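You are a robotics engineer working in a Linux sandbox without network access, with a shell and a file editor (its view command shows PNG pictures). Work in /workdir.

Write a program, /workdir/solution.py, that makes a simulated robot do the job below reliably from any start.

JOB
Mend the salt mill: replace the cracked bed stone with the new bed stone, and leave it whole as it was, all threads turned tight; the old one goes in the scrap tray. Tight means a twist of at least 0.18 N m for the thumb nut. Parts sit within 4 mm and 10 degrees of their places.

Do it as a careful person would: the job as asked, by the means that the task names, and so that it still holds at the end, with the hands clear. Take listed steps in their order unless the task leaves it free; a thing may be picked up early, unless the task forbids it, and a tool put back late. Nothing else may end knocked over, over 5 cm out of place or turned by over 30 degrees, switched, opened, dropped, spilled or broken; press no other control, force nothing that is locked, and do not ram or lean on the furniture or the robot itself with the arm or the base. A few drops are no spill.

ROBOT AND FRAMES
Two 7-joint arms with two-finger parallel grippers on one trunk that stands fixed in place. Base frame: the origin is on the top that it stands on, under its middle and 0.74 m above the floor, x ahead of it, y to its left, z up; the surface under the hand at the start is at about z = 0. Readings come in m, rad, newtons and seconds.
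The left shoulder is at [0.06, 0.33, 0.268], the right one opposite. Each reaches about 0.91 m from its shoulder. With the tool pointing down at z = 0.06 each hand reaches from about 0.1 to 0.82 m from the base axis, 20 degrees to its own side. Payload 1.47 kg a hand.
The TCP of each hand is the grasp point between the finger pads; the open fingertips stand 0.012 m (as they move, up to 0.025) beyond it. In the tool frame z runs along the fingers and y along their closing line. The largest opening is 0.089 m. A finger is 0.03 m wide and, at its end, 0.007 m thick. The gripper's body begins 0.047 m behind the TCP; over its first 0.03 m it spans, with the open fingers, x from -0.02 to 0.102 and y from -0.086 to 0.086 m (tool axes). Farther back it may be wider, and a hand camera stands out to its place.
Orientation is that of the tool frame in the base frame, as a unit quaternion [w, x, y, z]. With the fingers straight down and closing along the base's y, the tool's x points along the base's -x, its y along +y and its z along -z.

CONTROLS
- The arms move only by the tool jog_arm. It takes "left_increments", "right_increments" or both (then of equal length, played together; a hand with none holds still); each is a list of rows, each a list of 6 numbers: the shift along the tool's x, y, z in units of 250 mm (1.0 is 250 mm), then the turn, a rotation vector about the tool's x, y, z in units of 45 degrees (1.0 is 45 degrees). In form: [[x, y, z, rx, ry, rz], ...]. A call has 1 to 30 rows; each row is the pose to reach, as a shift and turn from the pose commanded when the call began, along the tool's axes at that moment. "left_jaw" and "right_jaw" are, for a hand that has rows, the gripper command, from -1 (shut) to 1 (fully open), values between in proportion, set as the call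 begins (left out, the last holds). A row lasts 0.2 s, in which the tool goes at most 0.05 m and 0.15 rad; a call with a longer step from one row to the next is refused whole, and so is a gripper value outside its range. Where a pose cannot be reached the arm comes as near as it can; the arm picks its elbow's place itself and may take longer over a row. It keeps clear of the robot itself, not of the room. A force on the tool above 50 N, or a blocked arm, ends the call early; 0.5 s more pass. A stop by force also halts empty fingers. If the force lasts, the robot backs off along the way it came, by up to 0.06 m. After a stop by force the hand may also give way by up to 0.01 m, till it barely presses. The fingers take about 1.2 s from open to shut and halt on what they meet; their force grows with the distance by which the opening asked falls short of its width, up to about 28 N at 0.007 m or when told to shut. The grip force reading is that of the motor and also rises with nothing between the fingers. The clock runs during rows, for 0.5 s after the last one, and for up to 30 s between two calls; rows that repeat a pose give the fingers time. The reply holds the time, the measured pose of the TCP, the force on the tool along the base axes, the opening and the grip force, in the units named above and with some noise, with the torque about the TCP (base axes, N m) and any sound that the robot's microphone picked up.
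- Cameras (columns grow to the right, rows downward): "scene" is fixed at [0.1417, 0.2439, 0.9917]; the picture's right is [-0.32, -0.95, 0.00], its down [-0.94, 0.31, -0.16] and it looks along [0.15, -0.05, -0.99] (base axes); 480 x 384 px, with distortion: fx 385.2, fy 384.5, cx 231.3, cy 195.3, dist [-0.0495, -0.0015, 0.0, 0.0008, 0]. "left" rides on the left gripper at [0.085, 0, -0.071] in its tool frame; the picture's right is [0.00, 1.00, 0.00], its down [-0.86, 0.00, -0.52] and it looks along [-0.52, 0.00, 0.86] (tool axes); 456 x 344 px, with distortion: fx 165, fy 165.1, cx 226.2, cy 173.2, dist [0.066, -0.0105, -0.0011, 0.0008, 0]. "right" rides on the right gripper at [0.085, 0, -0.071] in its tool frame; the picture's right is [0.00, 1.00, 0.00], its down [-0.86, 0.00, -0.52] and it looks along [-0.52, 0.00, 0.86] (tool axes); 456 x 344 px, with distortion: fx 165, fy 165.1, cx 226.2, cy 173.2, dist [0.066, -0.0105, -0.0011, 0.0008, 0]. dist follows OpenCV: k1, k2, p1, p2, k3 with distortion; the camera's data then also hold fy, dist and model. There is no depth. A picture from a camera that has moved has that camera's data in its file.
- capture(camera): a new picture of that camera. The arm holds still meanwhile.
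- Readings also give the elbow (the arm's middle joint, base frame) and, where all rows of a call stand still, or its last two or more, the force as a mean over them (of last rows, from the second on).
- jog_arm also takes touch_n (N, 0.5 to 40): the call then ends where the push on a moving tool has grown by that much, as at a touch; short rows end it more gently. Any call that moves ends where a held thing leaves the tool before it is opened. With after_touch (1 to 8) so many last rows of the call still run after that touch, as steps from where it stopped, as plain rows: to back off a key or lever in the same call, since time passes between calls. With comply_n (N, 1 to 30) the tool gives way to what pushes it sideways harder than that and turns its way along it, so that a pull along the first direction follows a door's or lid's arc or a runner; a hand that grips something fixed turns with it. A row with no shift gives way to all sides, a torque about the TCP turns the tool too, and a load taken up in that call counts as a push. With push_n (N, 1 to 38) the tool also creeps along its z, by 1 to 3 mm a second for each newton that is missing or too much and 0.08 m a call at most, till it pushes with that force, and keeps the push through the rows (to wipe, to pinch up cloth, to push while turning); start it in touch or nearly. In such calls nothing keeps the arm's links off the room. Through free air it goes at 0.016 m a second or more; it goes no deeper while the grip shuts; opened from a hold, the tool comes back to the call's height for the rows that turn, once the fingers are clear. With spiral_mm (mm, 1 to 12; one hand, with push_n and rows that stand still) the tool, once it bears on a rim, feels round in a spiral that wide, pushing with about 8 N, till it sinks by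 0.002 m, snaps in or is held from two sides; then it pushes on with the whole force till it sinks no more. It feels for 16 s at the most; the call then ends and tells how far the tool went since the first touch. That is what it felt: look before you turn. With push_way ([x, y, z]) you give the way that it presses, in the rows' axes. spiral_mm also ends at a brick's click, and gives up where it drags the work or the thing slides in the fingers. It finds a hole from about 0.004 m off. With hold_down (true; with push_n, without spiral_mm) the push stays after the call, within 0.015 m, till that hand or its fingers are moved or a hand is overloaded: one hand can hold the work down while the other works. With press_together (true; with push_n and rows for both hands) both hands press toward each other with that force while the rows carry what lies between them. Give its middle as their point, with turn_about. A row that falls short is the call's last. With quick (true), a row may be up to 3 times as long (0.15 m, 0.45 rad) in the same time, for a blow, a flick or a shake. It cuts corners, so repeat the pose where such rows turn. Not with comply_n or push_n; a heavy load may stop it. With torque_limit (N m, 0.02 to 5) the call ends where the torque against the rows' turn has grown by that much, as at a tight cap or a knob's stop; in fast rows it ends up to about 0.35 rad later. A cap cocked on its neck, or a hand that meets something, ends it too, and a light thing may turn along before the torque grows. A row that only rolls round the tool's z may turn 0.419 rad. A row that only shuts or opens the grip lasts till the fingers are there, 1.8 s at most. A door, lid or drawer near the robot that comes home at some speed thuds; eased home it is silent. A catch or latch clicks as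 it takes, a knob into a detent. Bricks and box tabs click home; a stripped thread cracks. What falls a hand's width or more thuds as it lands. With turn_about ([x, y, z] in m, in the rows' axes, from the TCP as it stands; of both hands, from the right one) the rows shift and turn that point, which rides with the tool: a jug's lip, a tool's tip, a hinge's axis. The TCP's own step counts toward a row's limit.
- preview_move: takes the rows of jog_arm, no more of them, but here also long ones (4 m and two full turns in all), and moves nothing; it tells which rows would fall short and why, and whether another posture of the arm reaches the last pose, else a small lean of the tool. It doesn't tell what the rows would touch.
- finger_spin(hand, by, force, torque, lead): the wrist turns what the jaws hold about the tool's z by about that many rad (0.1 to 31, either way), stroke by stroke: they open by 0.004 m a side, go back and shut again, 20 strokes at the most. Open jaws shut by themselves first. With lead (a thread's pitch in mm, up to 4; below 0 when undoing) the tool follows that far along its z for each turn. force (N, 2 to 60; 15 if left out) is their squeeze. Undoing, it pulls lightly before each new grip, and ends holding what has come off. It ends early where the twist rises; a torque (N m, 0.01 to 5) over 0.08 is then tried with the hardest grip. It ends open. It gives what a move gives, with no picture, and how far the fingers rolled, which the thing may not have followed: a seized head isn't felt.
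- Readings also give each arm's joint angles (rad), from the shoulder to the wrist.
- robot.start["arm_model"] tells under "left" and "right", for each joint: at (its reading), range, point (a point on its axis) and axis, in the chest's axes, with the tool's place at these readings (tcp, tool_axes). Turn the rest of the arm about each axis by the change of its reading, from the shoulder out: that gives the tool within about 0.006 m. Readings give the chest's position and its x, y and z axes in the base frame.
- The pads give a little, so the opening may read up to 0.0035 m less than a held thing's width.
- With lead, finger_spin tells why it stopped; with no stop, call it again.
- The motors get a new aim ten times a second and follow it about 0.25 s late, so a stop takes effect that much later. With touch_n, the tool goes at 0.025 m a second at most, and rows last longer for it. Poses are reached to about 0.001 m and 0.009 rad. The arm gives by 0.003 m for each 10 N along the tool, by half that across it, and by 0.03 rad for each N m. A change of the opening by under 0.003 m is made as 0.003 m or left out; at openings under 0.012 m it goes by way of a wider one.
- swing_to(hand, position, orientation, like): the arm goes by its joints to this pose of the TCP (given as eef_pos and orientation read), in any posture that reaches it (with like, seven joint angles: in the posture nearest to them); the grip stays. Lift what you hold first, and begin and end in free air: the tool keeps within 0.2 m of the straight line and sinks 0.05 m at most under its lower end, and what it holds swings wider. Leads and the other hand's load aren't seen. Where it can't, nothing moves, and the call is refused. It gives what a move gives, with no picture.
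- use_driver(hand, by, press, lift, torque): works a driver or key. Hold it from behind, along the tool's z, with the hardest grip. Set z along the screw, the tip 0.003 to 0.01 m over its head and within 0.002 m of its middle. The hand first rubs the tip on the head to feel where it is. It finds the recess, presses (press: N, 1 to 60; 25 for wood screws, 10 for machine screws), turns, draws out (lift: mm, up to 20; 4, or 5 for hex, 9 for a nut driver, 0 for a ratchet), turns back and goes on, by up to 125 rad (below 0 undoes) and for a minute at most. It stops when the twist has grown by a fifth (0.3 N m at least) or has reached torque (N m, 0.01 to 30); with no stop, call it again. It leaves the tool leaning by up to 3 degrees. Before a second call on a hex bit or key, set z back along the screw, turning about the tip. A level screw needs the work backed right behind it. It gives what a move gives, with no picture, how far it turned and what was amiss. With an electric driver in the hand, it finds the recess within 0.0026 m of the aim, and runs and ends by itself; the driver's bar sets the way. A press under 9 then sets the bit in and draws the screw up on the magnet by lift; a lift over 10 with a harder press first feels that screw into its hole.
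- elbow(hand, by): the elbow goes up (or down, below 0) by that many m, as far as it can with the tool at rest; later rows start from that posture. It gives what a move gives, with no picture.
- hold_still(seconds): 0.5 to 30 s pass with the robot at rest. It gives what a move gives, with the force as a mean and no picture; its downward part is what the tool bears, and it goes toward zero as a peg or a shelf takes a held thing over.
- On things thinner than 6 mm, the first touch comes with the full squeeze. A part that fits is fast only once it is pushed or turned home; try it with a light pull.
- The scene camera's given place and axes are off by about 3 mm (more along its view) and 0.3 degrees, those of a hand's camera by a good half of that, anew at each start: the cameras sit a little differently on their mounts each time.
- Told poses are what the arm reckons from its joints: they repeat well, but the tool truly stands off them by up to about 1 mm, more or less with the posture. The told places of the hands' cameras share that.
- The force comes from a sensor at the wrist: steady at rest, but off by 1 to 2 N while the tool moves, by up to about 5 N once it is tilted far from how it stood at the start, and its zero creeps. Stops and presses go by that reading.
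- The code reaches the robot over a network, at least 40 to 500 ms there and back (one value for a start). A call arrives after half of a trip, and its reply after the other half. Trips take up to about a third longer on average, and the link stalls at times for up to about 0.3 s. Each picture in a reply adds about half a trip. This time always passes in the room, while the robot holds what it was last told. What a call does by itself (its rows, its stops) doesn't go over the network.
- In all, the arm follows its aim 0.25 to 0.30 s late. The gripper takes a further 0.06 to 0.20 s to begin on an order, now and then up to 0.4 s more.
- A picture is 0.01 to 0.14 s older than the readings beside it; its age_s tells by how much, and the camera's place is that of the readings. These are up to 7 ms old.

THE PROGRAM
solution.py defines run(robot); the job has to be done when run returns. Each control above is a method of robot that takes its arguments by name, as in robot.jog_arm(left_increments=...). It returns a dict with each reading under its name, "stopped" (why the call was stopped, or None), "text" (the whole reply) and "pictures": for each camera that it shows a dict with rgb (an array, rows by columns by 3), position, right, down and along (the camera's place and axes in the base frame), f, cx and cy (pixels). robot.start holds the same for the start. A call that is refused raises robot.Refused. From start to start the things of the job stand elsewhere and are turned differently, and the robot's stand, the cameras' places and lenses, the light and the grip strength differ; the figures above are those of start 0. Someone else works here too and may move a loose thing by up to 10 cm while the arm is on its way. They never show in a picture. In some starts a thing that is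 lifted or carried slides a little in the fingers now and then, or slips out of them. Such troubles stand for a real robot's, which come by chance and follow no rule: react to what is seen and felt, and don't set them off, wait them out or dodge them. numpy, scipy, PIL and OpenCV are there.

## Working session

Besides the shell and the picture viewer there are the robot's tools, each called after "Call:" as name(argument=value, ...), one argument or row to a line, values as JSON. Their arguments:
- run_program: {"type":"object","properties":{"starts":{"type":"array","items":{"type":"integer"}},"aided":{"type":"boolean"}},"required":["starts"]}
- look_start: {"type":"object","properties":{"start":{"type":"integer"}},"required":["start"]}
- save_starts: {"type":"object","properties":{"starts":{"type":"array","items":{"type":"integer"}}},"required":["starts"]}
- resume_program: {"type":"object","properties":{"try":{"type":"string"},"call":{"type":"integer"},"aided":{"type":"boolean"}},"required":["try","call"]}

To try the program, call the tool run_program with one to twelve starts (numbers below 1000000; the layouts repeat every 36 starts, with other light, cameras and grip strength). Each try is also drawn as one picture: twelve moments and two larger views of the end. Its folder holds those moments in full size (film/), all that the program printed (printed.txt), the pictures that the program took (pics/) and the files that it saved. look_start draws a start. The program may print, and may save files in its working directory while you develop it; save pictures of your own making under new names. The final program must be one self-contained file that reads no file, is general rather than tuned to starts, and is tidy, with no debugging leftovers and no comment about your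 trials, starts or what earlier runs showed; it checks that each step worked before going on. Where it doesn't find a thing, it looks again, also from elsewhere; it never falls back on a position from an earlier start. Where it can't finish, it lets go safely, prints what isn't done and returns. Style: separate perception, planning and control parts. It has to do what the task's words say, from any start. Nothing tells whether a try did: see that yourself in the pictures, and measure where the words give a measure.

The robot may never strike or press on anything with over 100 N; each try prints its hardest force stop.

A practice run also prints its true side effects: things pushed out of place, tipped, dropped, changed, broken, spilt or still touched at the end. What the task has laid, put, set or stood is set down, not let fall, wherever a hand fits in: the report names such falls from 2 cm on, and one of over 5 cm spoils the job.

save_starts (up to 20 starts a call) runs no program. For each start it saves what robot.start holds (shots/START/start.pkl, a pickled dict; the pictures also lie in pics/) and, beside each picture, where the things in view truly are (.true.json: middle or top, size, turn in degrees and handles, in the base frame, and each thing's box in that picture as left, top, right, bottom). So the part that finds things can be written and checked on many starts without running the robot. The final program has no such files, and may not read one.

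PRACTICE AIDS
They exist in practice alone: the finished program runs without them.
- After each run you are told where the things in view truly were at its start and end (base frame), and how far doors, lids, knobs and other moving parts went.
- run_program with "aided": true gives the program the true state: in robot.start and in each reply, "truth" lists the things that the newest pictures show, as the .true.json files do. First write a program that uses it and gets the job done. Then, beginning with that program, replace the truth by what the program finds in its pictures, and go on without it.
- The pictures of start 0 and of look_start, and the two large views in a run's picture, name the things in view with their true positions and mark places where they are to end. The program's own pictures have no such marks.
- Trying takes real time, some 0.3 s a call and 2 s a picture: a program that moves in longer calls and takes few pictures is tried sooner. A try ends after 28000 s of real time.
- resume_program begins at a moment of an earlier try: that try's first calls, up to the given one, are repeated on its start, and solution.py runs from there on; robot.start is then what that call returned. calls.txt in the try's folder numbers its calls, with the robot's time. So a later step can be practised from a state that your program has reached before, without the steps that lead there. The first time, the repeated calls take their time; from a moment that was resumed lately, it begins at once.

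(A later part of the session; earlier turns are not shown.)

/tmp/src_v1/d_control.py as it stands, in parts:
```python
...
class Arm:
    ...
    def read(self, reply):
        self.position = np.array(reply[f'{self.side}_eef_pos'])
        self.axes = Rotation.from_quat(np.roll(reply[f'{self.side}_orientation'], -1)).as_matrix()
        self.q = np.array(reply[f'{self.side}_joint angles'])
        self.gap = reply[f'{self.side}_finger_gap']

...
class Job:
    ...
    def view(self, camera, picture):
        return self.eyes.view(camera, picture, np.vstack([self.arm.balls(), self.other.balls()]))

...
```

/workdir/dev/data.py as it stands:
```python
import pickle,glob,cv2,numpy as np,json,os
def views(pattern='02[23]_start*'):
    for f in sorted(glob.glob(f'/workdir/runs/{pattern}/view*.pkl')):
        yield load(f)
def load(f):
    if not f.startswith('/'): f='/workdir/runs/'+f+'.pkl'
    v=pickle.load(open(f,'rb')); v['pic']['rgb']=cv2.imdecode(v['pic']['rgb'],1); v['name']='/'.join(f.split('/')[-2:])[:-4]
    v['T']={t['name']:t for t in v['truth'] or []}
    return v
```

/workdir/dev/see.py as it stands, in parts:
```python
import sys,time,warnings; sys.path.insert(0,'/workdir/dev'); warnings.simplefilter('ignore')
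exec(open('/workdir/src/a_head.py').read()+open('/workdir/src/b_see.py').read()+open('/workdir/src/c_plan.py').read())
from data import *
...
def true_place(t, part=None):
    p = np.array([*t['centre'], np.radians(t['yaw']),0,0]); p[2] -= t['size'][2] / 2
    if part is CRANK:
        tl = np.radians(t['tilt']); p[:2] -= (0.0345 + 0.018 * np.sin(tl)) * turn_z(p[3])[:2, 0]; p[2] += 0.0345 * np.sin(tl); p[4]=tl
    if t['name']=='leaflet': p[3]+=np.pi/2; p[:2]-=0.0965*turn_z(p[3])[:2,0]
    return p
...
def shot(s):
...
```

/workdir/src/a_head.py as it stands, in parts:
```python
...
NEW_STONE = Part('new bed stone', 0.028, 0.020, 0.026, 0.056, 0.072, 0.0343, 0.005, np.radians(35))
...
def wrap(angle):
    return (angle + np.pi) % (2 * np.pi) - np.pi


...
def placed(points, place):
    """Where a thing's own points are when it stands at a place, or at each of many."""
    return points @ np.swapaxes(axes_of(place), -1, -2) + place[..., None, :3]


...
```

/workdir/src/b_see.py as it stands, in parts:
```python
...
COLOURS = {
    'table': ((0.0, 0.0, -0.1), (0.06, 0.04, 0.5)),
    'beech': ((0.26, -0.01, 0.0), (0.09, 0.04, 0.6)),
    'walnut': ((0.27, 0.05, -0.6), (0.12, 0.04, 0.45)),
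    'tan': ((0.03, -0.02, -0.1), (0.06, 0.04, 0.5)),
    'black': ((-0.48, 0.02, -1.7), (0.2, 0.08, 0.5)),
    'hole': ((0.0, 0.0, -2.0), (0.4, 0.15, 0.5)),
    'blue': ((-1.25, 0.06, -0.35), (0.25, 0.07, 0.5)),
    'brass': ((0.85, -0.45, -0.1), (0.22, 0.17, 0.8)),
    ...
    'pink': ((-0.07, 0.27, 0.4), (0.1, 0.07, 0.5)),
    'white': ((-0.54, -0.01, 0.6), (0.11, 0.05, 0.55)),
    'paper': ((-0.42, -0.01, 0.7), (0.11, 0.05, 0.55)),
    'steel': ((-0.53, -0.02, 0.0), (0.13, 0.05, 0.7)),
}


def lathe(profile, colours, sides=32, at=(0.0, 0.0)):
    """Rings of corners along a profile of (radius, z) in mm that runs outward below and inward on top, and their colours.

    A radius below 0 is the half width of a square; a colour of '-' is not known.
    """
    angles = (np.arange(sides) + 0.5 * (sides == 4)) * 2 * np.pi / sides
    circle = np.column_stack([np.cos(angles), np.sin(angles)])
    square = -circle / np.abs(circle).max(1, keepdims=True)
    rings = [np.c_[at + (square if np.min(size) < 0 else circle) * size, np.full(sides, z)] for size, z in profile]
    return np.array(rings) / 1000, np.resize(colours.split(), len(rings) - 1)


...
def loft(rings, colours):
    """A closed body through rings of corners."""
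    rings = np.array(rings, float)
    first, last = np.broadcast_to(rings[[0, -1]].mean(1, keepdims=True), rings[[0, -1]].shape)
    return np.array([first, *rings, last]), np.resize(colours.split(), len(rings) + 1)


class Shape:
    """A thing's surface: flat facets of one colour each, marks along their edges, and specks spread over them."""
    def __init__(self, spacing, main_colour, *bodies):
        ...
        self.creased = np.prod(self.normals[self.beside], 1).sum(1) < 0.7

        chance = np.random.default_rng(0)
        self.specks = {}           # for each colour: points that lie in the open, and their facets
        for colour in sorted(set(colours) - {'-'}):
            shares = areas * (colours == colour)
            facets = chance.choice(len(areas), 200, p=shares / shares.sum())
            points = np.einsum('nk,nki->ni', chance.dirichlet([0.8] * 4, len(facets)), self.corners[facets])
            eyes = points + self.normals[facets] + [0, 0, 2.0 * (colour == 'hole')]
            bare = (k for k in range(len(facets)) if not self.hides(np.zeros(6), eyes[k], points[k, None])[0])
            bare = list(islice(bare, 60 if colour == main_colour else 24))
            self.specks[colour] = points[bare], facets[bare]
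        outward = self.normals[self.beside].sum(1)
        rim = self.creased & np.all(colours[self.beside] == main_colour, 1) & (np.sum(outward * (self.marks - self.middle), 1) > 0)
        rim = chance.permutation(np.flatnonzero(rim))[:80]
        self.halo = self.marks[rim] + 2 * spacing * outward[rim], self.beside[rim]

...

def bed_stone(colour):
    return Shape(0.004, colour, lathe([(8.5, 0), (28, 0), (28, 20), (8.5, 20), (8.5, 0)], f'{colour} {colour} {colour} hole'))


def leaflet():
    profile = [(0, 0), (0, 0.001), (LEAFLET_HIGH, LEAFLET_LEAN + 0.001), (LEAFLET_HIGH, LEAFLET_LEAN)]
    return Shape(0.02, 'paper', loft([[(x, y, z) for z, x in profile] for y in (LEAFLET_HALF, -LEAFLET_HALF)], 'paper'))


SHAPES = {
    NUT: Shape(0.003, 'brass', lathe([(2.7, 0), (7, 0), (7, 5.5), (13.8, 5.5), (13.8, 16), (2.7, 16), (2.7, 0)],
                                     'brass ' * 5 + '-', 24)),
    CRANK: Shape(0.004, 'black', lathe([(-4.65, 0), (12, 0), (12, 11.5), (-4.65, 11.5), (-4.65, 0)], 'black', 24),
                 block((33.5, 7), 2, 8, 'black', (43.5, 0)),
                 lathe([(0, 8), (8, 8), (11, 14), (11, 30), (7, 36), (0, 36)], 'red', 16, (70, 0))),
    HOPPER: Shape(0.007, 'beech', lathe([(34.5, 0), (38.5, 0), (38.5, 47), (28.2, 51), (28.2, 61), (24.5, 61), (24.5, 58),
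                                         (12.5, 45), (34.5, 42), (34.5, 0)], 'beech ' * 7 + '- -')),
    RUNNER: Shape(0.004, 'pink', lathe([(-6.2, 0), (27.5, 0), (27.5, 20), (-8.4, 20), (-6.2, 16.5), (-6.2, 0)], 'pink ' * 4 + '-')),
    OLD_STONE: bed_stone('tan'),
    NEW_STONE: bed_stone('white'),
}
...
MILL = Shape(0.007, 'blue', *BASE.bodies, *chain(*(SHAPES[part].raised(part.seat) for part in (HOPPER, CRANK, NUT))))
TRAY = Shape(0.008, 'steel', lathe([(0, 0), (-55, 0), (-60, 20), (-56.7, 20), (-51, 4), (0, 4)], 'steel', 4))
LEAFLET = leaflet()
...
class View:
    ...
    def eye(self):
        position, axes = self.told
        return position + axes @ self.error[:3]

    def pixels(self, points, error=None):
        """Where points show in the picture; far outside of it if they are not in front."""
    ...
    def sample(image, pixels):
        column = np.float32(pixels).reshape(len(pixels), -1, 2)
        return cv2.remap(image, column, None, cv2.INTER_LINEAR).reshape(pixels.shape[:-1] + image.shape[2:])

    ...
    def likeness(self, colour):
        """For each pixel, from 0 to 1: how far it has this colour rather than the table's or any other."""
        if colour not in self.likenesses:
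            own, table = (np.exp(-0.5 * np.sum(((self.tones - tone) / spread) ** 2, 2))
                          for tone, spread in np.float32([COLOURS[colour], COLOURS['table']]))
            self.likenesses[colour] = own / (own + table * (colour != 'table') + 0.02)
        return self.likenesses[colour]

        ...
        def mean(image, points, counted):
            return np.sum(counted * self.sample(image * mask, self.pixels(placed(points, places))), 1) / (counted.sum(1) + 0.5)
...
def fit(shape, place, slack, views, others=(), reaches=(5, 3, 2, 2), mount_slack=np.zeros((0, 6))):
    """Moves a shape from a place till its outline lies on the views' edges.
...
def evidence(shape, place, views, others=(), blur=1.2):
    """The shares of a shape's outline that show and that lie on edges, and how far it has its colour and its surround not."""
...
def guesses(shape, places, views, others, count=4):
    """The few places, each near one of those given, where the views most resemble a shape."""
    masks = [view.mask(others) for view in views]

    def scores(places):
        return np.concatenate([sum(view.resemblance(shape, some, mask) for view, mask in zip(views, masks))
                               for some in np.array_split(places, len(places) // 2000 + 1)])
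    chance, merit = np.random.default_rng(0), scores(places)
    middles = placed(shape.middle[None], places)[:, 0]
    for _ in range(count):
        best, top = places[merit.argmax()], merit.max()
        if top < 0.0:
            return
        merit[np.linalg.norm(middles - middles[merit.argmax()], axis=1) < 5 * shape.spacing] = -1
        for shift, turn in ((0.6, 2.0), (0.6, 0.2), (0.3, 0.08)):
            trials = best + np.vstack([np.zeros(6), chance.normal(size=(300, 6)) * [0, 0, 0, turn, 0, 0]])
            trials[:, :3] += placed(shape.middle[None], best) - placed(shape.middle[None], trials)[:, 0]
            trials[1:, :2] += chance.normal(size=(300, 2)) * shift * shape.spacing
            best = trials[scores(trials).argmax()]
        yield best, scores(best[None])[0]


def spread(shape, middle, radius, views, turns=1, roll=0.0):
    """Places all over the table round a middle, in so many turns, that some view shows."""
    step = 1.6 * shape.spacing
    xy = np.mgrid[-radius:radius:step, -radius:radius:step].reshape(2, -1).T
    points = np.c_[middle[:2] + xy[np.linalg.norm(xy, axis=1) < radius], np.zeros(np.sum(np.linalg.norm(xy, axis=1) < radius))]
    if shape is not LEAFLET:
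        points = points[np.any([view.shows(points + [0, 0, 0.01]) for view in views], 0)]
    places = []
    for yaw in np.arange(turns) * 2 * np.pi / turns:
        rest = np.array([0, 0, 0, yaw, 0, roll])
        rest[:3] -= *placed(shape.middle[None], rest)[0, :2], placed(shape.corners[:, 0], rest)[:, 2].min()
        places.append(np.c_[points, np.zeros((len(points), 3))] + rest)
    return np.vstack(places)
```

```bash
cd /workdir; python3 - <<'E'
s=open('src/b_see.py').read()
s=s.replace("""    'black': ((-0.48, 0.02, -1.7), (0.2, 0.08, 0.5)),
    'hole': ((0.0, 0.0, -2.0), (0.4, 0.15, 0.5)),
    'blue': ((-1.25, 0.06, -0.35), (0.25, 0.07, 0.5)),""","""    'black': ((-0.25, 0.04, -1.9), (0.3, 0.1, 0.4)),
    'blue': ((-1.15, 0.08, -0.45), (0.3, 0.08, 0.5)),""")
s=s.replace("'walnut': ((0.27, 0.05, -0.6), (0.12, 0.04, 0.45))","'walnut': ((0.22, 0.04, -0.65), (0.12, 0.04, 0.4))")
s=s.replace("'white': ((-0.54, -0.01, 0.6), (0.11, 0.05, 0.55))","'white': ((-0.5, -0.01, 0.5), (0.11, 0.05, 0.6))").replace("'paper': ((-0.42, -0.01, 0.7), (0.11, 0.05, 0.55)),\n    ","").replace("'steel': ((-0.53, -0.02, 0.0), (0.13, 0.05, 0.7)),\n","").replace("    }\n\n\ndef lathe","}\n\n\ndef lathe").replace("'paper'","'white'").replace("'steel'","'white'")
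s=s.replace("""            own, table = (np.exp(-0.5 * np.sum(((self.tones - tone) / spread) ** 2, 2))
                          for tone, spread in np.float32([COLOURS[colour], COLOURS['table']]))
            self.likenesses[colour] = own / (own + table * (colour != 'table') + 0.02)""","""            odds = {name: np.exp(-0.5 * np.sum(((self.tones - tone) / spread) ** 2, 2))
                    for name in {colour, 'table', 'white'} for tone, spread in np.float32([COLOURS[name]])}
            self.likenesses[colour] = odds[colour] / (sum(odds.values()) + 0.02)""")
s=s.replace("how far it has this colour rather than the table's or any other","how far it has this colour rather than the table's, white or any other")
s=s.replace("[0, 0, 2.0 * (colour == 'hole')]","[0, 0, 2.0 * (colour == 'black')]")
s=s.replace("""def bed_stone(colour):
    return Shape(0.004, colour, lathe([(8.5, 0), (28, 0), (28, 20), (8.5, 20), (8.5, 0)], f'{colour} {colour} {colour} hole'))
""","""def bed_stone(colour, hole):
    return Shape(0.004, colour, lathe([(8.5, 0), (28, 0), (28, 20), (8.5, 20), (8.5, 0)], f'{colour} ' * 3 + hole))
""").replace("bed_stone('tan')","bed_stone('tan', 'black')").replace("bed_stone('white')","bed_stone('white', '-')")
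i=s.index('def spread(')
s=s[:i]+'''def spread(shape, middle, radius, views, turns):
    """Places on the table round a middle, in each of the turns, where some view shows the shape's colour."""
    step = 1.6 * shape.spacing
    offsets = np.moveaxis(np.mgrid[-radius:radius:step, -radius:radius:step, 0:1], 0, -1)[:, :, 0]
    points = offsets + [*middle[:2], shape.specks[shape.main_colour][0][:, 2].mean()]
    colour = np.max([view.sample(view.likeness(shape.main_colour), view.pixels(points)) for view in views], 0)
    points = points[(cv2.blur(colour, (7, 7)) > 0.12) & (np.linalg.norm(offsets, axis=2) < radius)]
    places = []
    for turn in turns:
        rest = np.r_[0.0, 0.0, 0.0, turn]
        rest[:3] -= *placed(shape.middle[None], rest)[0, :2], placed(shape.corners[:, 0], rest)[:, 2].min()
        places.append(np.c_[points[:, :2], np.zeros((len(points), 4))] + rest)
    return np.vstack(places)


def yaws(count, symmetry=1, roll=0.0):
    return [(yaw, 0.0, roll) for yaw in np.arange(count) * 2 * np.pi / count / symmetry]


'''
open('src/b_see.py','w').write(s)
E
sed -n 5,22p src/b_see.py
cat > dev/t5.py <<'E'
exec(open('/workdir/dev/see.py').read())
FLAT=np.eye(6)[[0,1,3]]
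def seek(name,shape,places,views,others,T,reaches,slack,sym=1,count=4):
    t0=time.time(); out=[]
    tp=true_place(T[name]) if name in T else None
    if tp is not None and shape is MILL: tp[2]=0
    for k,(g,m) in enumerate(guesses(shape,places,views,others,count)):
        f=fit(shape,g,FLAT*np.array(slack)[:,None],views,others,reaches); e=evidence(shape,f,views,others,2.0)
        ok=tp is not None and np.linalg.norm((f-tp)[:2])<0.02 and abs(wrap(sym*(f-tp)[3])/sym)<0.15
        out.append((e[1]*min(1,e[0]/0.6)*min(1,(e[2]-e[3])/0.45),k,f,ok,e,m))
    out.sort(key=lambda x:-x[0]); b=out[0] if out else None; fl=[o for o in out if not o[3] and (tp is None or np.linalg.norm((o[2]-tp)[:2])>0.03)]
    txt=lambda o: f"{o[0]:.2f} k{o[1]} {o[4].round(2)}"
    print(f'{s:3d} {name[:7]}','TRUE ' if b and b[3] else '?    ' if tp is None else 'FALSE',txt(b) if b else '',(b[2]-tp)[[0,1]].round(3)*1000 if b and tp is not None else b[2][[0,1,3]] if b else '','| false',txt(fl[0]) if fl else '',f'{time.time()-t0:.1f}s')
    return b[2] if b and b[0]>0.6 else None
for s in map(int,sys.argv[1:]):
    st,T,W=shot(s); o=[]; mid=np.array([0.2,0.1])
    L=seek('leaflet',LEAFLET,spread(LEAFLET,mid,0.65,W,yaws(24)),W,o,T,(12,8,5,3),[0.02,0.02,0.1],count=6)
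    if L is not None: o.append((LEAFLET,L))
    M=seek('thumb nut',MILL,spread(MILL,mid,0.65,W,yaws(16)),W,o,T,(5,3,2),[0.01,0.01,0.1])
    if M is not None: o.append((MILL,M))
    R=seek('scrap tray',TRAY,spread(TRAY,mid,0.65,W,yaws(3,4)),W,o,T,(5,3,2),[0.01,0.01,0.1],4)
    if R is not None: o.append((TRAY,R))
    seek('new bed stone',SHAPES[NEW_STONE],spread(SHAPES[NEW_STONE],mid,0.65,W,yaws(1)),W,o,T,(4,3,2),[0.01,0.01,0.0],1000)
E
(python3 dev/t5.py $(seq 0 17) > /tmp/a.txt & python3 dev/t5.py $(seq 18 35) > /tmp/b.txt; wait); cat /tmp/a.txt /tmp/b.txt | sort -s -k2,2 | cut -c1-150
```

```text
# Tones are (warm, rosy, light), on scales that shade hardly changes. Each colour is a tone and
# its spread, reckoned from the table's tone in the same picture, which takes out any cast.
TONE_AXES = np.float32([[0.6, 0.8, 1 / 3], [0.2, -1.4, 1 / 3], [-0.8, 0.6, 1 / 3]])
OAK = 0.5, 0.03
COLOURS = {
    'table': ((0.0, 0.0, -0.1), (0.06, 0.04, 0.5)),
    'beech': ((0.26, -0.01, 0.0), (0.09, 0.04, 0.6)),
    'walnut': ((0.22, 0.04, -0.65), (0.12, 0.04, 0.4)),
    'tan': ((0.03, -0.02, -0.1), (0.06, 0.04, 0.5)),
    'black': ((-0.25, 0.04, -1.9), (0.3, 0.1, 0.4)),
    'blue': ((-1.15, 0.08, -0.45), (0.3, 0.08, 0.5)),
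    'brass': ((0.85, -0.45, -0.1), (0.22, 0.17, 0.8)),
    'red': ((0.5, 0.85, -0.45), (0.25, 0.22, 0.6)),
    'pink': ((-0.07, 0.27, 0.4), (0.1, 0.07, 0.5)),
    'white': ((-0.5, -0.01, 0.5), (0.11, 0.05, 0.6)),
}


  0 leaflet FALSE 0.63 k0 [2.44 0.63 0.78 0.16] [65. 82.] | false 0.63 k0 [2.44 0.63 0.78 0.16] 3.0s
  1 leaflet ?     0.33 k5 [0.96 0.33 0.84 0.33] [-0.161 -0.096  0.799] | false 0.33 k5 [0.96 0.33 0.84 0.33] 3.4s
  2 leaflet TRUE  0.42 k0 [2.31 0.42 0.71 0.17] [3. 1.] | false 0.37 k2 [2.09 0.38 0.8  0.36] 2.7s
  3 leaflet TRUE  0.82 k1 [2.38 0.82 0.74 0.13] [1. 1.] | false 0.48 k4 [0.94 0.48 0.93 0.11] 2.8s
  4 leaflet TRUE  0.80 k0 [2.59 0.8  0.77 0.17] [-1. -1.] | false 0.59 k1 [2.38 0.59 0.81 0.26] 2.8s
  5 leaflet TRUE  0.70 k0 [2.47 0.7  0.84 0.12] [ 3. -1.] | false 0.58 k3 [0.84 0.58 0.93 0.38] 2.9s
  6 leaflet FALSE 0.48 k0 [2.62 0.48 0.76 0.2 ] [ -2. -23.] | false 0.37 k4 [2.16 0.39 0.77 0.33] 2.1s
  7 leaflet FALSE 0.40 k1 [2.25 0.4  0.8  0.11] [-10.   5.] | false 0.37 k0 [2.52 0.37 0.78 0.17] 2.0s
  8 leaflet TRUE  0.90 k0 [2.19 0.9  0.73 0.11] [-0. -3.] | false 0.36 k5 [2.41 0.36 0.81 0.26] 2.0s
  9 leaflet TRUE  0.67 k0 [2.81 0.67 0.79 0.15] [ 5. -2.] | false 0.55 k1 [2.78 0.55 0.74 0.19] 2.3s
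 10 leaflet TRUE  0.71 k0 [2.62 0.71 0.8  0.24] [14.  6.] | false 0.33 k3 [2.53 0.33 0.76 0.27] 2.4s
 11 leaflet FALSE 0.63 k3 [2.06 0.64 0.76 0.32] [ 56. -47.] | false 0.63 k3 [2.06 0.64 0.76 0.32] 2.2s
 12 leaflet TRUE  0.86 k0 [2.69 0.86 0.79 0.13] [ 1. -0.] | false 0.64 k3 [0.94 0.64 0.95 0.37] 3.2s
 13 leaflet TRUE  0.89 k0 [2.06 0.89 0.75 0.13] [ 1. -2.] | false 0.39 k3 [2.56 0.39 0.71 0.09] 3.0s
 14 leaflet TRUE  0.69 k0 [2.78 0.69 0.78 0.23] [ 1. -0.] | false 0.35 k2 [2.56 0.35 0.8  0.33] 2.1s
 15 leaflet TRUE  0.78 k0 [2.72 0.78 0.75 0.19] [-2. -0.] | false 0.53 k2 [0.97 0.53 0.93 0.31] 2.7s
 16 leaflet FALSE 0.57 k4 [0.75 0.57 0.94 0.29] [-628.  311.] | false 0.57 k4 [0.75 0.57 0.94 0.29] 2.4s
 17 leaflet TRUE  0.69 k0 [2.84 0.69 0.78 0.19] [-2. 17.] | false 0.30 k1 [2.91 0.3  0.73 0.2 ] 1.2s
 18 leaflet TRUE  0.80 k3 [2.09 0.8  0.77 0.15] [ 2. -1.] | false 0.53 k5 [2.86 0.53 0.7  0.23] 1.7s
 19 leaflet FALSE 0.54 k0 [2.56 0.54 0.81 0.14] [ 7. 20.] | false 0.49 k3 [2.93 0.49 0.75 0.21] 2.4s
 20 leaflet FALSE 0.49 k1 [2.19 0.49 0.82 0.24] [93. 61.] | false 0.49 k1 [2.19 0.49 0.82 0.24] 2.0s
 21 leaflet TRUE  0.81 k0 [2.53 0.81 0.78 0.15] [2. 2.] | false 0.37 k3 [3.   0.37 0.75 0.22] 2.3s
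 22 leaflet TRUE  0.54 k1 [2.66 0.54 0.74 0.13] [  6. -17.] | false 0.38 k0 [2.75 0.38 0.88 0.21] 3.3s
 23 leaflet FALSE 0.51 k0 [2.62 0.51 0.83 0.13] [-26.  30.] | false 0.51 k0 [2.62 0.51 0.83 0.13] 2.2s
 24 leaflet TRUE  0.82 k1 [2.34 0.82 0.8  0.07] [0. 3.] | false 0.35 k5 [2.75 0.35 0.8  0.19] 3.0s
 25 leaflet FALSE 0.40 k2 [2.47 0.4  0.82 0.16] [ 86. 244.] | false 0.40 k2 [2.47 0.4  0.82 0.16] 2.5s
 26 leaflet TRUE  0.79 k0 [2.56 0.79 0.77 0.2 ] [-2. -0.] | false 0.34 k2 [2.41 0.34 0.89 0.3 ] 2.7s
 27 leaflet FALSE 0.59 k0 [2.91 0.59 0.82 0.2 ] [-17.  12.] | false 0.35 k4 [2.34 0.5  0.68 0.37] 2.1s
 28 leaflet TRUE  0.58 k0 [2.53 0.58 0.73 0.19] [16. -9.] | false 0.35 k1 [2.62 0.35 0.86 0.38] 2.3s
 29 leaflet TRUE  0.70 k1 [2.5  0.7  0.81 0.28] [ 5. -4.] | false 0.40 k3 [1.69 0.4  0.71 0.22] 3.0s
 30 leaflet TRUE  0.42 k0 [2.34 0.42 0.83 0.22] [-2. 15.] | false 0.32 k5 [2.34 0.32 0.88 0.23] 1.9s
 31 leaflet ?     0.40 k1 [1.62 0.45 0.96 0.55] [ 0.526 -0.348  6.293] | false 0.40 k1 [1.62 0.45 0.96 0.55] 2.9s
 32 leaflet FALSE 0.55 k1 [2.88 0.55 0.85 0.33] [ 2. 92.] | false 0.55 k1 [2.88 0.55 0.85 0.33] 2.5s
 33 leaflet TRUE  0.71 k0 [2.5  0.71 0.74 0.17] [6. 7.] | false 0.44 k5 [1.07 0.44 0.69 0.03] 2.1s
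 34 leaflet FALSE 0.41 k2 [2.91 0.41 0.77 0.24] [150.  95.] | false 0.41 k2 [2.91 0.41 0.77 0.24] 2.0s
 35 leaflet TRUE  0.81 k0 [2.56 0.81 0.51 0.02] [ 1. -1.] | false 0.39 k2 [2.81 0.49 0.51 0.15] 2.0s
  0 new bed TRUE  0.87 k0 [2.   0.87 0.85 0.07] [-3.  1.] | false 0.46 k1 [0.86 0.46 0.9  0.3 ] 1.8s
  1 new bed TRUE  0.75 k1 [1.46 0.75 0.82 0.02] [-3.  1.] | false 0.45 k3 [1.   0.45 0.92 0.21] 2.3s
  2 new bed TRUE  0.83 k0 [3.   0.83 0.9  0.04] [ 1. -0.] | false 0.51 k1 [0.91 0.51 0.84 0.  ] 1.9s
  3 new bed TRUE  0.79 k0 [1.33 0.79 0.89 0.08] [-1.  5.] | false 0.58 k3 [0.64 0.58 0.48 0.  ] 2.1s
  4 new bed TRUE  0.73 k0 [2.97 0.73 0.88 0.12] [-2. -2.] | false 0.44 k3 [0.71 0.44 0.89 0.41] 2.0s
  5 new bed TRUE  0.57 k1 [2.19 0.57 0.84 0.27] [-1. -5.] | false 0.38 k2 [2.07 0.46 0.75 0.37] 1.9s
  6 new bed TRUE  0.66 k0 [0.84 0.66 0.83 0.06] [4. 3.] | false 0.51 k3 [3.   0.56 0.64 0.24] 2.2s
  7 new bed TRUE  0.86 k0 [1.   0.86 0.92 0.08] [-2. -2.] | false 0.57 k2 [0.95 0.57 0.59 0.02] 1.4s
  8 new bed FALSE 0.37 k1 [0.47 0.48 0.83 0.36] [-100. -442.] | false 0.37 k1 [0.47 0.48 0.83 0.36] 1.3s
  9 new bed TRUE  0.87 k0 [3.   0.87 0.91 0.04] [-1.  0.] | false 0.39 k3 [0.71 0.39 0.89 0.35] 1.7s
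 10 new bed TRUE  0.89 k0 [1.   0.89 0.86 0.08] [-2.  1.] | false 0.65 k3 [0.85 0.65 0.56 0.06] 1.5s
 11 new bed TRUE  0.84 k0 [1.   0.84 0.93 0.05] [-2. -7.] | false 0.48 k2 [0.79 0.48 0.91 0.37] 1.3s
 12 new bed TRUE  0.88 k0 [1.   0.88 0.93 0.04] [-1. -2.] | false 0.40 k2 [0.67 0.42 0.53 0.09] 2.1s
 13 new bed TRUE  0.85 k0 [3.   0.85 0.84 0.05] [-1. -2.] | false 0.34 k1 [1.   0.34 0.87 0.24] 2.0s
 14 new bed TRUE  0.64 k0 [1.84 0.64 0.8  0.06] [4. 1.] | false 0.30 k3 [0.35 0.51 0.73 0.14] 1.7s
 15 new bed TRUE  0.81 k0 [2.41 0.81 0.84 0.1 ] [-2.  0.] | false 0.54 k3 [0.58 0.56 0.73 0.18] 1.0s
 16 new bed TRUE  0.87 k0 [1.   0.87 0.92 0.05] [  0. -11.] | false 0.67 k3 [0.72 0.67 0.86 0.28] 0.9s
 17 new bed TRUE  0.79 k0 [2.41 0.79 0.9  0.1 ] [-1. -2.] | false 0.38 k2 [0.79 0.38 0.84 0.12] 0.9s
 18 new bed TRUE  0.73 k0 [3.   0.73 0.84 0.07] [-1. -1.] | false 0.32 k3 [0.83 0.32 0.8  0.29] 1.8s
 19 new bed TRUE  0.58 k0 [2.71 0.58 0.83 0.07] [5. 0.] | false 0.48 k3 [0.47 0.62 0.74 0.21] 2.1s
 20 new bed TRUE  0.76 k0 [3.   0.76 0.83 0.1 ] [-3. -0.] | false 0.46 k1 [3.   0.46 0.73 0.26] 1.6s
 21 new bed TRUE  0.79 k0 [3.   0.79 0.94 0.08] [ 0. -1.] | false 0.35 k1 [0.61 0.35 0.85 0.1 ] 1.6s
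 22 new bed TRUE  0.54 k0 [2.28 0.54 0.78 0.04] [ 2. -5.] | false 0.46 k2 [3.   0.52 0.68 0.28] 2.1s
 23 new bed TRUE  0.78 k0 [3.   0.78 0.86 0.07] [-0. -1.] | false 0.56 k3 [0.48 0.69 0.85 0.26] 2.0s
 24 new bed TRUE  0.72 k0 [2.55 0.72 0.85 0.05] [-0.  2.] | false 0.39 k2 [0.79 0.39 0.67 0.05] 1.8s
 25 new bed TRUE  0.80 k0 [3.   0.8  0.91 0.04] [1. 1.] | false 0.31 k2 [0.62 0.31 0.9  0.32] 1.8s
 26 new bed TRUE  0.83 k0 [3.   0.83 0.93 0.05] [-2. -0.] | false 0.34 k1 [0.82 0.34 0.92 0.47] 2.0s
 27 new bed TRUE  0.84 k0 [3.   0.84 0.94 0.08] [-2.  1.] | false 0.44 k1 [0.81 0.47 0.8  0.38] 1.9s
 28 new bed TRUE  0.88 k0 [1.   0.88 0.93 0.05] [3. 1.] | false 0.53 k3 [0.56 0.57 0.83 0.21] 1.7s
 29 new bed TRUE  0.83 k0 [3.   0.83 0.93 0.05] [-1. -1.] | false 0.48 k1 [0.74 0.48 0.9  0.16] 1.4s
 30 new bed TRUE  0.85 k0 [1.   0.85 0.89 0.07] [-1.  3.] | false 0.33 k2 [0.55 0.41 0.88 0.48] 2.6s
 31 new bed TRUE  0.80 k0 [1.   0.8  0.88 0.05] [-3.  1.] | false 0.39 k3 [0.59 0.4  0.92 0.46] 2.1s
 32 new bed TRUE  0.76 k0 [1.28 0.76 0.93 0.07] [1. 7.] | false 0.53 k3 [0.61 0.53 0.74 0.16] 2.0s
 33 new bed TRUE  0.66 k0 [2.83 0.66 0.87 0.13] [-3. -1.] | false 0.28 k2 [0.82 0.33 0.8  0.41] 1.0s
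 34 new bed TRUE  0.82 k0 [1.07 0.82 0.91 0.09] [ 1. -1.] | false 0.34 k3 [0.67 0.53 0.7  0.41] 2.5s
 35 new bed TRUE  0.77 k0 [2.53 0.77 0.61 0.05] [1. 0.] | false 0.38 k2 [0.62 0.6  0.29 0.  ] 0.7s
  0 scrap t TRUE  0.73 k0 [2.94 0.73 0.92 0.01] [-2. -0.] | false 0.21 k3 [0.9  0.21 0.89 0.45] 1.5s
  1 scrap t TRUE  0.68 k0 [2.64 0.68 0.86 0.03] [ 0. -0.] | false 0.51 k2 [1.   0.51 0.87 0.2 ] 1.5s
  2 scrap t TRUE  0.74 k1 [1.77 0.74 0.93 0.04] [ 2. -1.] | false 0.28 k2 [2.21 0.28 0.45 0.  ] 1.5s
  3 scrap t TRUE  0.78 k0 [1.71 0.78 0.92 0.01] [-0.  3.] | false 0.37 k2 [2.48 0.37 0.88 0.26] 2.1s
  4 scrap t TRUE  0.54 k0 [1.97 0.54 0.94 0.28] [-4.  2.] | false 0.41 k2 [0.99 0.41 0.9  0.17] 2.4s
  5 scrap t TRUE  0.62 k0 [2.57 0.62 0.88 0.11] [-4.  3.] | false 0.47 k3 [0.9  0.47 0.9  0.34] 2.0s
  6 scrap t TRUE  0.74 k0 [2.   0.74 0.86 0.01] [5. 0.] | false 0.19 k1 [0.87 0.19 0.83 0.08] 1.5s
  7 scrap t TRUE  0.75 k0 [2.7  0.75 0.9  0.02] [-2. -1.] | false 0.37 k3 [2.6  0.37 0.82 0.18] 1.4s
  8 scrap t TRUE  0.76 k0 [2.64 0.76 0.93 0.01] [1. 2.] | false 0.33 k1 [2.84 0.33 0.86 0.24] 1.4s
  9 scrap t TRUE  0.72 k0 [1.83 0.72 0.88 0.02] [-0.  1.] | false 0.33 k1 [1.15 0.33 0.84 0.08] 1.0s
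 10 scrap t TRUE  0.69 k0 [2.97 0.69 0.9  0.05] [-2. -1.] | false 0.38 k1 [2.86 0.38 0.83 0.19] 1.4s
 11 scrap t TRUE  0.70 k3 [2.57 0.7  0.91 0.07] [-0. -0.] | false 0.33 k2 [1.87 0.33 0.84 0.29] 1.6s
 12 scrap t ?     0.73 k1 [1.   0.73 0.93 0.05] [ 0.145 -0.042  1.616] | false 0.73 k1 [1.   0.73 0.93 0.05] 1.9s
 13 scrap t TRUE  0.73 k0 [2.53 0.73 0.93 0.03] [-0.  1.] | false 0.36 k1 [2.41 0.36 0.83 0.19] 1.5s
 14 scrap t TRUE  0.73 k0 [1.91 0.73 0.89 0.02] [ 5. -1.] | false 0.38 k1 [2.5  0.38 0.81 0.2 ] 1.6s
 15 scrap t TRUE  0.72 k0 [2.47 0.72 0.88 0.01] [0. 0.] | false 0.38 k1 [1.8  0.38 0.51 0.  ] 1.7s
 16 scrap t TRUE  0.71 k0 [1.9  0.71 0.92 0.04] [ 0. -5.] | false 0.30 k3 [2.67 0.3  0.87 0.2 ] 1.5s
 17 scrap t TRUE  0.76 k0 [2.   0.76 0.86 0.04] [-2. -1.] | false 0.40 k1 [1.9  0.4  0.88 0.26] 0.8s
 18 scrap t TRUE  0.67 k0 [2.2  0.67 0.9  0.08] [ 3. -0.] | false 0.35 k1 [2.56 0.35 0.84 0.21] 1.6s
 19 scrap t TRUE  0.73 k0 [1.82 0.73 0.9  0.01] [ 7. -3.] | false 0.23 k2 [1.92 0.23 0.56 0.04] 1.8s
 20 scrap t TRUE  0.73 k0 [2.15 0.73 0.91 0.07] [-1. -1.] | false 0.11 k2 [1.   0.14 0.95 0.59] 1.3s
 21 scrap t TRUE  0.69 k0 [3.   0.69 0.89 0.04] [0. 1.] | false 0.32 k1 [1.73 0.32 0.87 0.11] 1.5s
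 22 scrap t TRUE  0.62 k0 [2.   0.62 0.89 0.09] [ 3. -8.] | false 0.23 k2 [0.52 0.26 0.67 0.06] 1.8s
 23 scrap t TRUE  0.72 k0 [3.   0.72 0.92 0.11] [-1.  0.] | false 0.32 k1 [0.74 0.32 0.83 0.05] 1.5s
 24 scrap t TRUE  0.69 k0 [2.57 0.69 0.94 0.  ] [1. 3.] | false 0.24 k2 [1.92 0.24 0.51 0.06] 2.0s
 25 scrap t TRUE  0.71 k0 [2.6  0.71 0.93 0.01] [0. 4.] | false 0.36 k1 [2.73 0.36 0.75 0.21] 0.9s
 26 scrap t TRUE  0.77 k0 [2.   0.77 0.89 0.05] [-1.  1.] | false 0.46 k1 [0.81 0.46 0.88 0.03] 1.9s
 27 scrap t TRUE  0.76 k0 [2.35 0.76 0.91 0.01] [-3.  3.] | false 0.25 k1 [0.8  0.25 0.76 0.1 ] 1.6s
 28 scrap t TRUE  0.71 k0 [3.   0.71 0.94 0.06] [ 1. -1.] | false 0.21 k1 [1.08 0.21 0.73 0.  ] 1.5s
 29 scrap t FALSE 0.52 k1 [1.76 0.52 0.82 0.1 ] [394.  64.] | false 0.52 k1 [1.76 0.52 0.82 0.1 ] 1.0s
 30 scrap t TRUE  0.76 k1 [1.35 0.76 0.93 0.05] [-0.  2.] | false 0.37 k0 [2.86 0.37 0.82 0.23] 2.4s
 31 scrap t TRUE  0.74 k0 [1.45 0.74 0.92 0.09] [ 0. -1.] | false 0.32 k1 [1.55 0.32 0.74 0.18] 2.1s
 32 scrap t TRUE  0.71 k0 [1.   0.71 0.93 0.12] [1. 6.] | false 0.57 k3 [0.59 0.58 0.88 0.08] 1.9s
 33 scrap t TRUE  0.71 k0 [2.   0.71 0.92 0.09] [-2.  3.] | false 0.34 k1 [1.62 0.34 0.83 0.3 ] 1.4s
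 34 scrap t ?     0.80 k0 [0.94 0.8  0.93 0.  ] [0.133 0.135 1.1  ] | false 0.80 k0 [0.94 0.8  0.93 0.  ] 2.4s
 35 scrap t TRUE  0.61 k3 [2.08 0.61 0.66 0.02] [2. 9.] | false 0.35 k1 [2.14 0.35 0.63 0.08] 0.9s
  0 thumb n TRUE  0.76 k0 [2.89 0.76 0.81 0.  ] [ 0. -2.] | false 0.45 k1 [0.81 0.45 0.92 0.13] 7.7s
  1 thumb n TRUE  0.75 k0 [1.23 0.75 0.76 0.01] [-11.   3.] | false 0.42 k1 [1.07 0.45 0.5  0.08] 5.3s
  2 thumb n TRUE  0.78 k0 [3.   0.78 0.73 0.  ] [ 1. -1.] | false 0.36 k1 [0.97 0.36 0.91 0.  ] 5.2s
  3 thumb n TRUE  0.79 k0 [2.73 0.79 0.74 0.  ] [-1.  1.] | false 0.30 k1 [1.21 0.3  0.86 0.04] 9.7s
  4 thumb n TRUE  0.72 k0 [2.92 0.72 0.8  0.01] [-2. -1.] | false 0.32 k2 [0.86 0.32 0.87 0.08] 8.8s
  5 thumb n TRUE  0.69 k0 [2.76 0.69 0.74 0.  ] [-1. -4.] | false 0.26 k1 [1.   0.26 0.74 0.11] 8.9s
  6 thumb n TRUE  0.65 k0 [2.53 0.65 0.69 0.  ] [ 1. -2.] | false  6.1s
  7 thumb n TRUE  0.77 k0 [3.   0.77 0.76 0.  ] [-2. -0.] | false  4.4s
  8 thumb n TRUE  0.79 k0 [2.32 0.79 0.7  0.  ] [0. 2.] | false 0.35 k1 [0.69 0.35 0.56 0.  ] 4.9s
  9 thumb n TRUE  0.80 k0 [3.   0.8  0.79 0.02] [-1. -0.] | false 0.42 k2 [1.12 0.42 0.63 0.01] 9.3s
 10 thumb n TRUE  0.77 k0 [2.11 0.77 0.75 0.  ] [-1.  2.] | false 0.27 k1 [1.27 0.27 0.88 0.  ] 6.3s
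 11 thumb n TRUE  0.73 k0 [0.8  0.73 0.77 0.  ] [ 1. -8.] | false 0.23 k1 [0.37 0.37 0.67 0.06] 10.4s
 12 thumb n TRUE  0.74 k0 [2.27 0.74 0.76 0.  ] [ 0. -2.] | false 0.31 k2 [1.   0.31 0.9  0.08] 6.8s
 13 thumb n TRUE  0.80 k0 [3.   0.8  0.67 0.  ] [-1. -2.] | false 0.41 k1 [1.   0.41 0.88 0.03] 7.7s
 14 thumb n TRUE  0.74 k0 [3.   0.74 0.67 0.01] [-2.  1.] | false 0.00 k1 [0. 0. 0. 0.] 6.0s
 15 thumb n TRUE  0.77 k0 [2.76 0.77 0.71 0.  ] [-2.  0.] | false 0.37 k2 [0.73 0.39 0.44 0.  ] 6.5s
 16 thumb n TRUE  0.70 k0 [1.73 0.7  0.69 0.  ] [ 2. -6.] | false 0.15 k1 [0.33 0.34 0.36 0.  ] 6.2s
 17 thumb n TRUE  0.72 k0 [3.   0.72 0.73 0.01] [ 0. -2.] | false -0.00 k1 [0.   0.15 0.   0.  ] 3.7s
 18 thumb n TRUE  0.76 k0 [3.   0.76 0.7  0.  ] [-0. -1.] | false 0.32 k1 [1.03 0.32 0.91 0.01] 7.0s
 19 thumb n TRUE  0.75 k0 [2.67 0.75 0.66 0.  ] [-3.  1.] | false  3.4s
 20 thumb n TRUE  0.73 k0 [2.89 0.73 0.63 0.  ] [-3.  0.] | false 0.38 k2 [1.25 0.38 0.78 0.02] 6.4s
 21 thumb n TRUE  0.75 k0 [3.   0.75 0.77 0.  ] [1. 1.] | false 0.00 k1 [0. 0. 0. 0.] 7.3s
 22 thumb n TRUE  0.72 k0 [2.95 0.72 0.66 0.  ] [-1.  3.] | false 0.12 k2 [0.49 0.15 0.86 0.  ] 8.4s
 23 thumb n TRUE  0.76 k0 [1.24 0.76 0.69 0.  ] [3. 0.] | false  8.1s
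 24 thumb n TRUE  0.72 k0 [3.   0.72 0.62 0.  ] [-0.  0.] | false 0.42 k1 [1.   0.42 0.71 0.11] 6.3s
 25 thumb n TRUE  0.76 k0 [2.81 0.76 0.68 0.02] [1. 1.] | false 0.38 k1 [1.26 0.38 0.69 0.15] 5.5s
 26 thumb n TRUE  0.72 k0 [2.54 0.72 0.77 0.02] [-5. -1.] | false 0.48 k1 [0.6  0.48 0.9  0.1 ] 8.4s
 27 thumb n TRUE  0.77 k0 [1.56 0.77 0.79 0.  ] [-2. -1.] | false  7.2s
 28 thumb n TRUE  0.76 k0 [1.21 0.76 0.65 0.  ] [4. 1.] | false 0.35 k1 [1.41 0.35 0.79 0.05] 5.6s
 29 thumb n TRUE  0.74 k0 [2.54 0.74 0.79 0.02] [-1. -2.] | false 0.32 k1 [1.1  0.42 0.36 0.02] 6.1s
 30 thumb n TRUE  0.77 k0 [3.   0.77 0.67 0.  ] [-3. -0.] | false 0.00 k1 [0.   0.19 0.   0.  ] 6.8s
 31 thumb n TRUE  0.80 k0 [1.   0.8  0.64 0.01] [-2.  0.] | false 0.26 k1 [0.54 0.29 0.56 0.01] 3.3s
 32 thumb n TRUE  0.71 k0 [1.83 0.71 0.63 0.  ] [0. 9.] | false 0.31 k1 [1.12 0.31 0.82 0.05] 8.2s
 33 thumb n TRUE  0.75 k0 [2.3  0.75 0.76 0.  ] [-3. -1.] | false 0.38 k2 [0.67 0.38 0.82 0.02] 7.2s
 34 thumb n TRUE  0.74 k0 [3.   0.74 0.65 0.  ] [2. 0.] | false 0.35 k2 [1.   0.35 0.9  0.  ] 6.2s
 35 thumb n TRUE  0.75 k0 [2.26 0.75 0.75 0.01] [ 1. -0.] | false 0.29 k2 [0.73 0.29 0.69 0.  ] 2.4s
```

```bash
cd /workdir; python3 - <<'E'
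s=open('src/b_see.py').read()
i=s.index('def leaflet():'); j=s.index('SHAPES = {')
s=s[:i]+'''def leaflet():
    """Its printed face, known by its white border and by the bare table in front of it."""
    profile = [(0, 0), (0, 0.001), (LEAFLET_HIGH, LEAFLET_LEAN + 0.001), (LEAFLET_HIGH, LEAFLET_LEAN)]
    shape = Shape(0.015, 'white', loft([[(x, y, z) for z, x in profile] for y in (LEAFLET_HALF, -LEAFLET_HALF)], 'white'))
    front = np.full(len(shape.marks), shape.normals[:, 0].argmin())
    border = np.flatnonzero(np.any(shape.beside == front[:, None], 1))
    inset = np.resize([0.97, 0.92, 0.8], len(border))[:, None]
    apron = np.column_stack([np.resize([-0.008, -0.018, -0.03], 30), np.linspace(-1, 1, 30) * LEAFLET_HALF, np.zeros(30)])
    shape.specks = {'white': (shape.middle + inset * (shape.marks[border] - shape.middle), front[border]), 'table': (apron, front[:30])}
    shape.halo = shape.middle + (2.05 - inset) * (shape.marks[border] - shape.middle), shape.beside[border]
    return shape


'''+s[j:]
s=s.replace('''        for shift, turn in ((0.6, 2.0), (0.6, 0.2), (0.3, 0.08)):''','''        for shift, turn in ((1.0, 0.2), (0.6, 0.1), (0.3, 0.05)):''')
open('src/b_see.py','w').write(s)
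s=open('dev/t5.py').read()
s=s.replace("for s in map(int,sys.argv[1:]):","ONLY=os.environ.get('ONLY')\nfor s in map(int,sys.argv[1:]):").replace("    if L is not None: o.append((LEAFLET,L))","    if ONLY: continue\n    if L is not None: o.append((LEAFLET,L))").replace("(12,8,5,3),[0.02,0.02,0.1],count=6","(6,4,3),[0.01,0.01,0.05],count=4").replace("yaws(24)","yaws(30)")
open('dev/t5.py','w').write(s)
E
cat > dev/par.sh <<'E'
# par.sh script from to : run over starts on two cores
(python3 $1 $(seq $2 2 $3) > /tmp/a.txt 2>&1 & python3 $1 $(seq $(($2+1)) 2 $3) > /tmp/b.txt 2>&1; wait); cat /tmp/a.txt /tmp/b.txt | sort -s -n
E
export OMP_NUM_THREADS=1 OPENBLAS_NUM_THREADS=1; ONLY=1 sh dev/par.sh dev/t5.py 0 35 | cut -c1-120
```

```text
  0 leaflet TRUE  0.85 k0 [1.96 0.85 0.87 0.13] [ 1. -2.] | false 0.65 k1 [1.83 0.65 0.67 0.16] 3.2s
  1 leaflet ?     0.43 k0 [ nan 0.43 0.93 0.28] [ 0.525  0.407 -0.011] | false 0.43 k0 [ nan 0.43 0.93 0.28] 4.0s
  2 leaflet TRUE  0.83 k0 [2.16 0.83 0.76 0.13] [ 4. -0.] | false 0.55 k1 [1.88 0.56 0.66 0.22] 2.9s
  3 leaflet TRUE  0.83 k0 [2.31 0.83 0.8  0.12] [1. 0.] | false 0.18 k1 [2.5  0.35 0.44 0.21] 3.7s
  4 leaflet TRUE  0.80 k0 [2.07 0.8  0.87 0.16] [-1. -1.] | false 0.54 k1 [2.   0.59 0.7  0.28] 3.2s
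  5 leaflet TRUE  0.71 k0 [1.91 0.71 0.88 0.17] [ 1. -3.] | false 0.17 k1 [1.92 0.3  0.56 0.31] 3.3s
  6 leaflet TRUE  0.70 k0 [2.24 0.7  0.84 0.16] [-0. -4.] | false 0.34 k1 [1.96 0.43 0.67 0.3 ] 3.0s
  7 leaflet TRUE  0.92 k0 [1.63 0.92 0.83 0.05] [-1. -2.] | false 0.32 k2 [2.13 0.42 0.52 0.18] 2.4s
  8 leaflet TRUE  0.89 k0 [1.99 0.89 0.81 0.12] [-0. -3.] | false 0.35 k2 [1.71 0.49 0.59 0.27] 2.3s
  9 leaflet TRUE  0.79 k1 [2.33 0.79 0.81 0.17] [ 1. -0.] | false 0.10 k2 [2.37 0.28 0.35 0.18] 2.4s
 10 leaflet TRUE  0.85 k0 [1.82 0.85 0.9  0.13] [ 2. -3.] | false 0.32 k2 [2.18 0.45 0.65 0.32] 2.5s
 11 leaflet TRUE  0.74 k0 [1.93 0.74 0.85 0.19] [ 1. -1.] | false 0.56 k1 [1.85 0.6  0.7  0.28] 3.1s
 12 leaflet TRUE  0.85 k0 [2.   0.85 0.87 0.11] [ 1. -0.] | false 0.35 k1 [2.08 0.47 0.59 0.25] 3.0s
 13 leaflet TRUE  0.88 k0 [2.11 0.88 0.83 0.13] [ 1. -2.] | false 0.63 k2 [1.57 0.63 0.68 0.23] 3.0s
 14 leaflet TRUE  0.67 k0 [2.35 0.67 0.8  0.16] [-2.  1.] | false 0.18 k1 [2.5  0.37 0.52 0.31] 2.3s
 15 leaflet TRUE  0.77 k0 [2.39 0.77 0.81 0.15] [-2. -0.] | false 0.33 k1 [2.03 0.46 0.58 0.27] 2.8s
 16 leaflet TRUE  0.75 k0 [1.98 0.75 0.79 0.17] [ 3. -2.] | false 0.20 k3 [0.99 0.29 0.37 0.07] 2.9s
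 17 leaflet TRUE  0.88 k0 [2.38 0.88 0.89 0.18] [0. 1.] | false 0.56 k1 [2.6  0.6  0.65 0.24] 3.0s
 18 leaflet TRUE  0.79 k0 [2.07 0.79 0.79 0.13] [ 2. -1.] | false 0.34 k1 [1.81 0.42 0.6  0.24] 2.7s
 19 leaflet FALSE 0.64 k1 [1.88 0.66 0.7  0.27] [   7. -106.] | false 0.64 k1 [1.88 0.66 0.7  0.27] 3.0s
 20 leaflet TRUE  0.76 k3 [1.89 0.76 0.79 0.16] [-1.  1.] | false 0.44 k1 [2.15 0.44 0.64 0.19] 2.2s
 21 leaflet TRUE  0.81 k0 [2.45 0.81 0.86 0.15] [2. 2.] | false 0.51 k1 [2.12 0.57 0.68 0.28] 2.5s
 22 leaflet TRUE  0.73 k0 [2.36 0.73 0.85 0.12] [0. 2.] | false 0.47 k2 [2.08 0.51 0.7  0.28] 2.8s
 23 leaflet TRUE  0.77 k0 [2.06 0.77 0.85 0.1 ] [-2. -0.] | false 0.25 k2 [1.77 0.45 0.56 0.32] 2.6s
 24 leaflet TRUE  0.82 k0 [1.85 0.82 0.88 0.07] [1. 3.] | false 0.43 k2 [2.36 0.47 0.58 0.16] 3.1s
 25 leaflet TRUE  0.79 k0 [2.31 0.79 0.83 0.13] [ 2. -1.] | false 0.45 k1 [1.66 0.5  0.67 0.26] 2.6s
 26 leaflet TRUE  0.79 k0 [2.02 0.79 0.85 0.18] [-2. -0.] | false 0.49 k2 [1.91 0.56 0.75 0.36] 3.3s
 27 leaflet TRUE  0.84 k0 [2.05 0.84 0.87 0.14] [-3. -0.] | false 0.51 k1 [1.92 0.51 0.77 0.31] 2.3s
 28 leaflet TRUE  0.70 k0 [2.21 0.7  0.81 0.15] [4. 1.] | false 0.58 k1 [2.04 0.63 0.7  0.28] 2.5s
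 29 leaflet TRUE  0.84 k0 [2.14 0.84 0.83 0.22] [ 1. -2.] | false 0.48 k1 [1.69 0.61 0.72 0.36] 3.8s
 30 leaflet TRUE  0.85 k0 [1.91 0.85 0.89 0.1 ] [-1.  1.] | false 0.56 k1 [1.64 0.56 0.78 0.3 ] 4.0s
 31 leaflet ?     0.48 k3 [0.69 0.48 0.95 0.32] [0.526 0.41  0.01 ] | false 0.48 k3 [0.69 0.48 0.95 0.32] 3.4s
 32 leaflet TRUE  0.77 k0 [2.24 0.77 0.86 0.2 ] [2. 3.] | false 0.44 k2 [2.38 0.52 0.69 0.31] 3.5s
 33 leaflet TRUE  0.68 k0 [2.21 0.68 0.84 0.15] [ 2. -3.] | false 0.42 k1 [1.94 0.52 0.69 0.33] 2.4s
 34 leaflet TRUE  0.89 k0 [2.11 0.89 0.83 0.11] [ 1. -2.] | false 0.64 k1 [2.08 0.67 0.61 0.18] 3.7s
 35 leaflet TRUE  0.82 k0 [2.2  0.82 0.55 0.05] [ 1. -1.] | false 0.29 k2 [1.98 0.5  0.39 0.13] 1.6s
```

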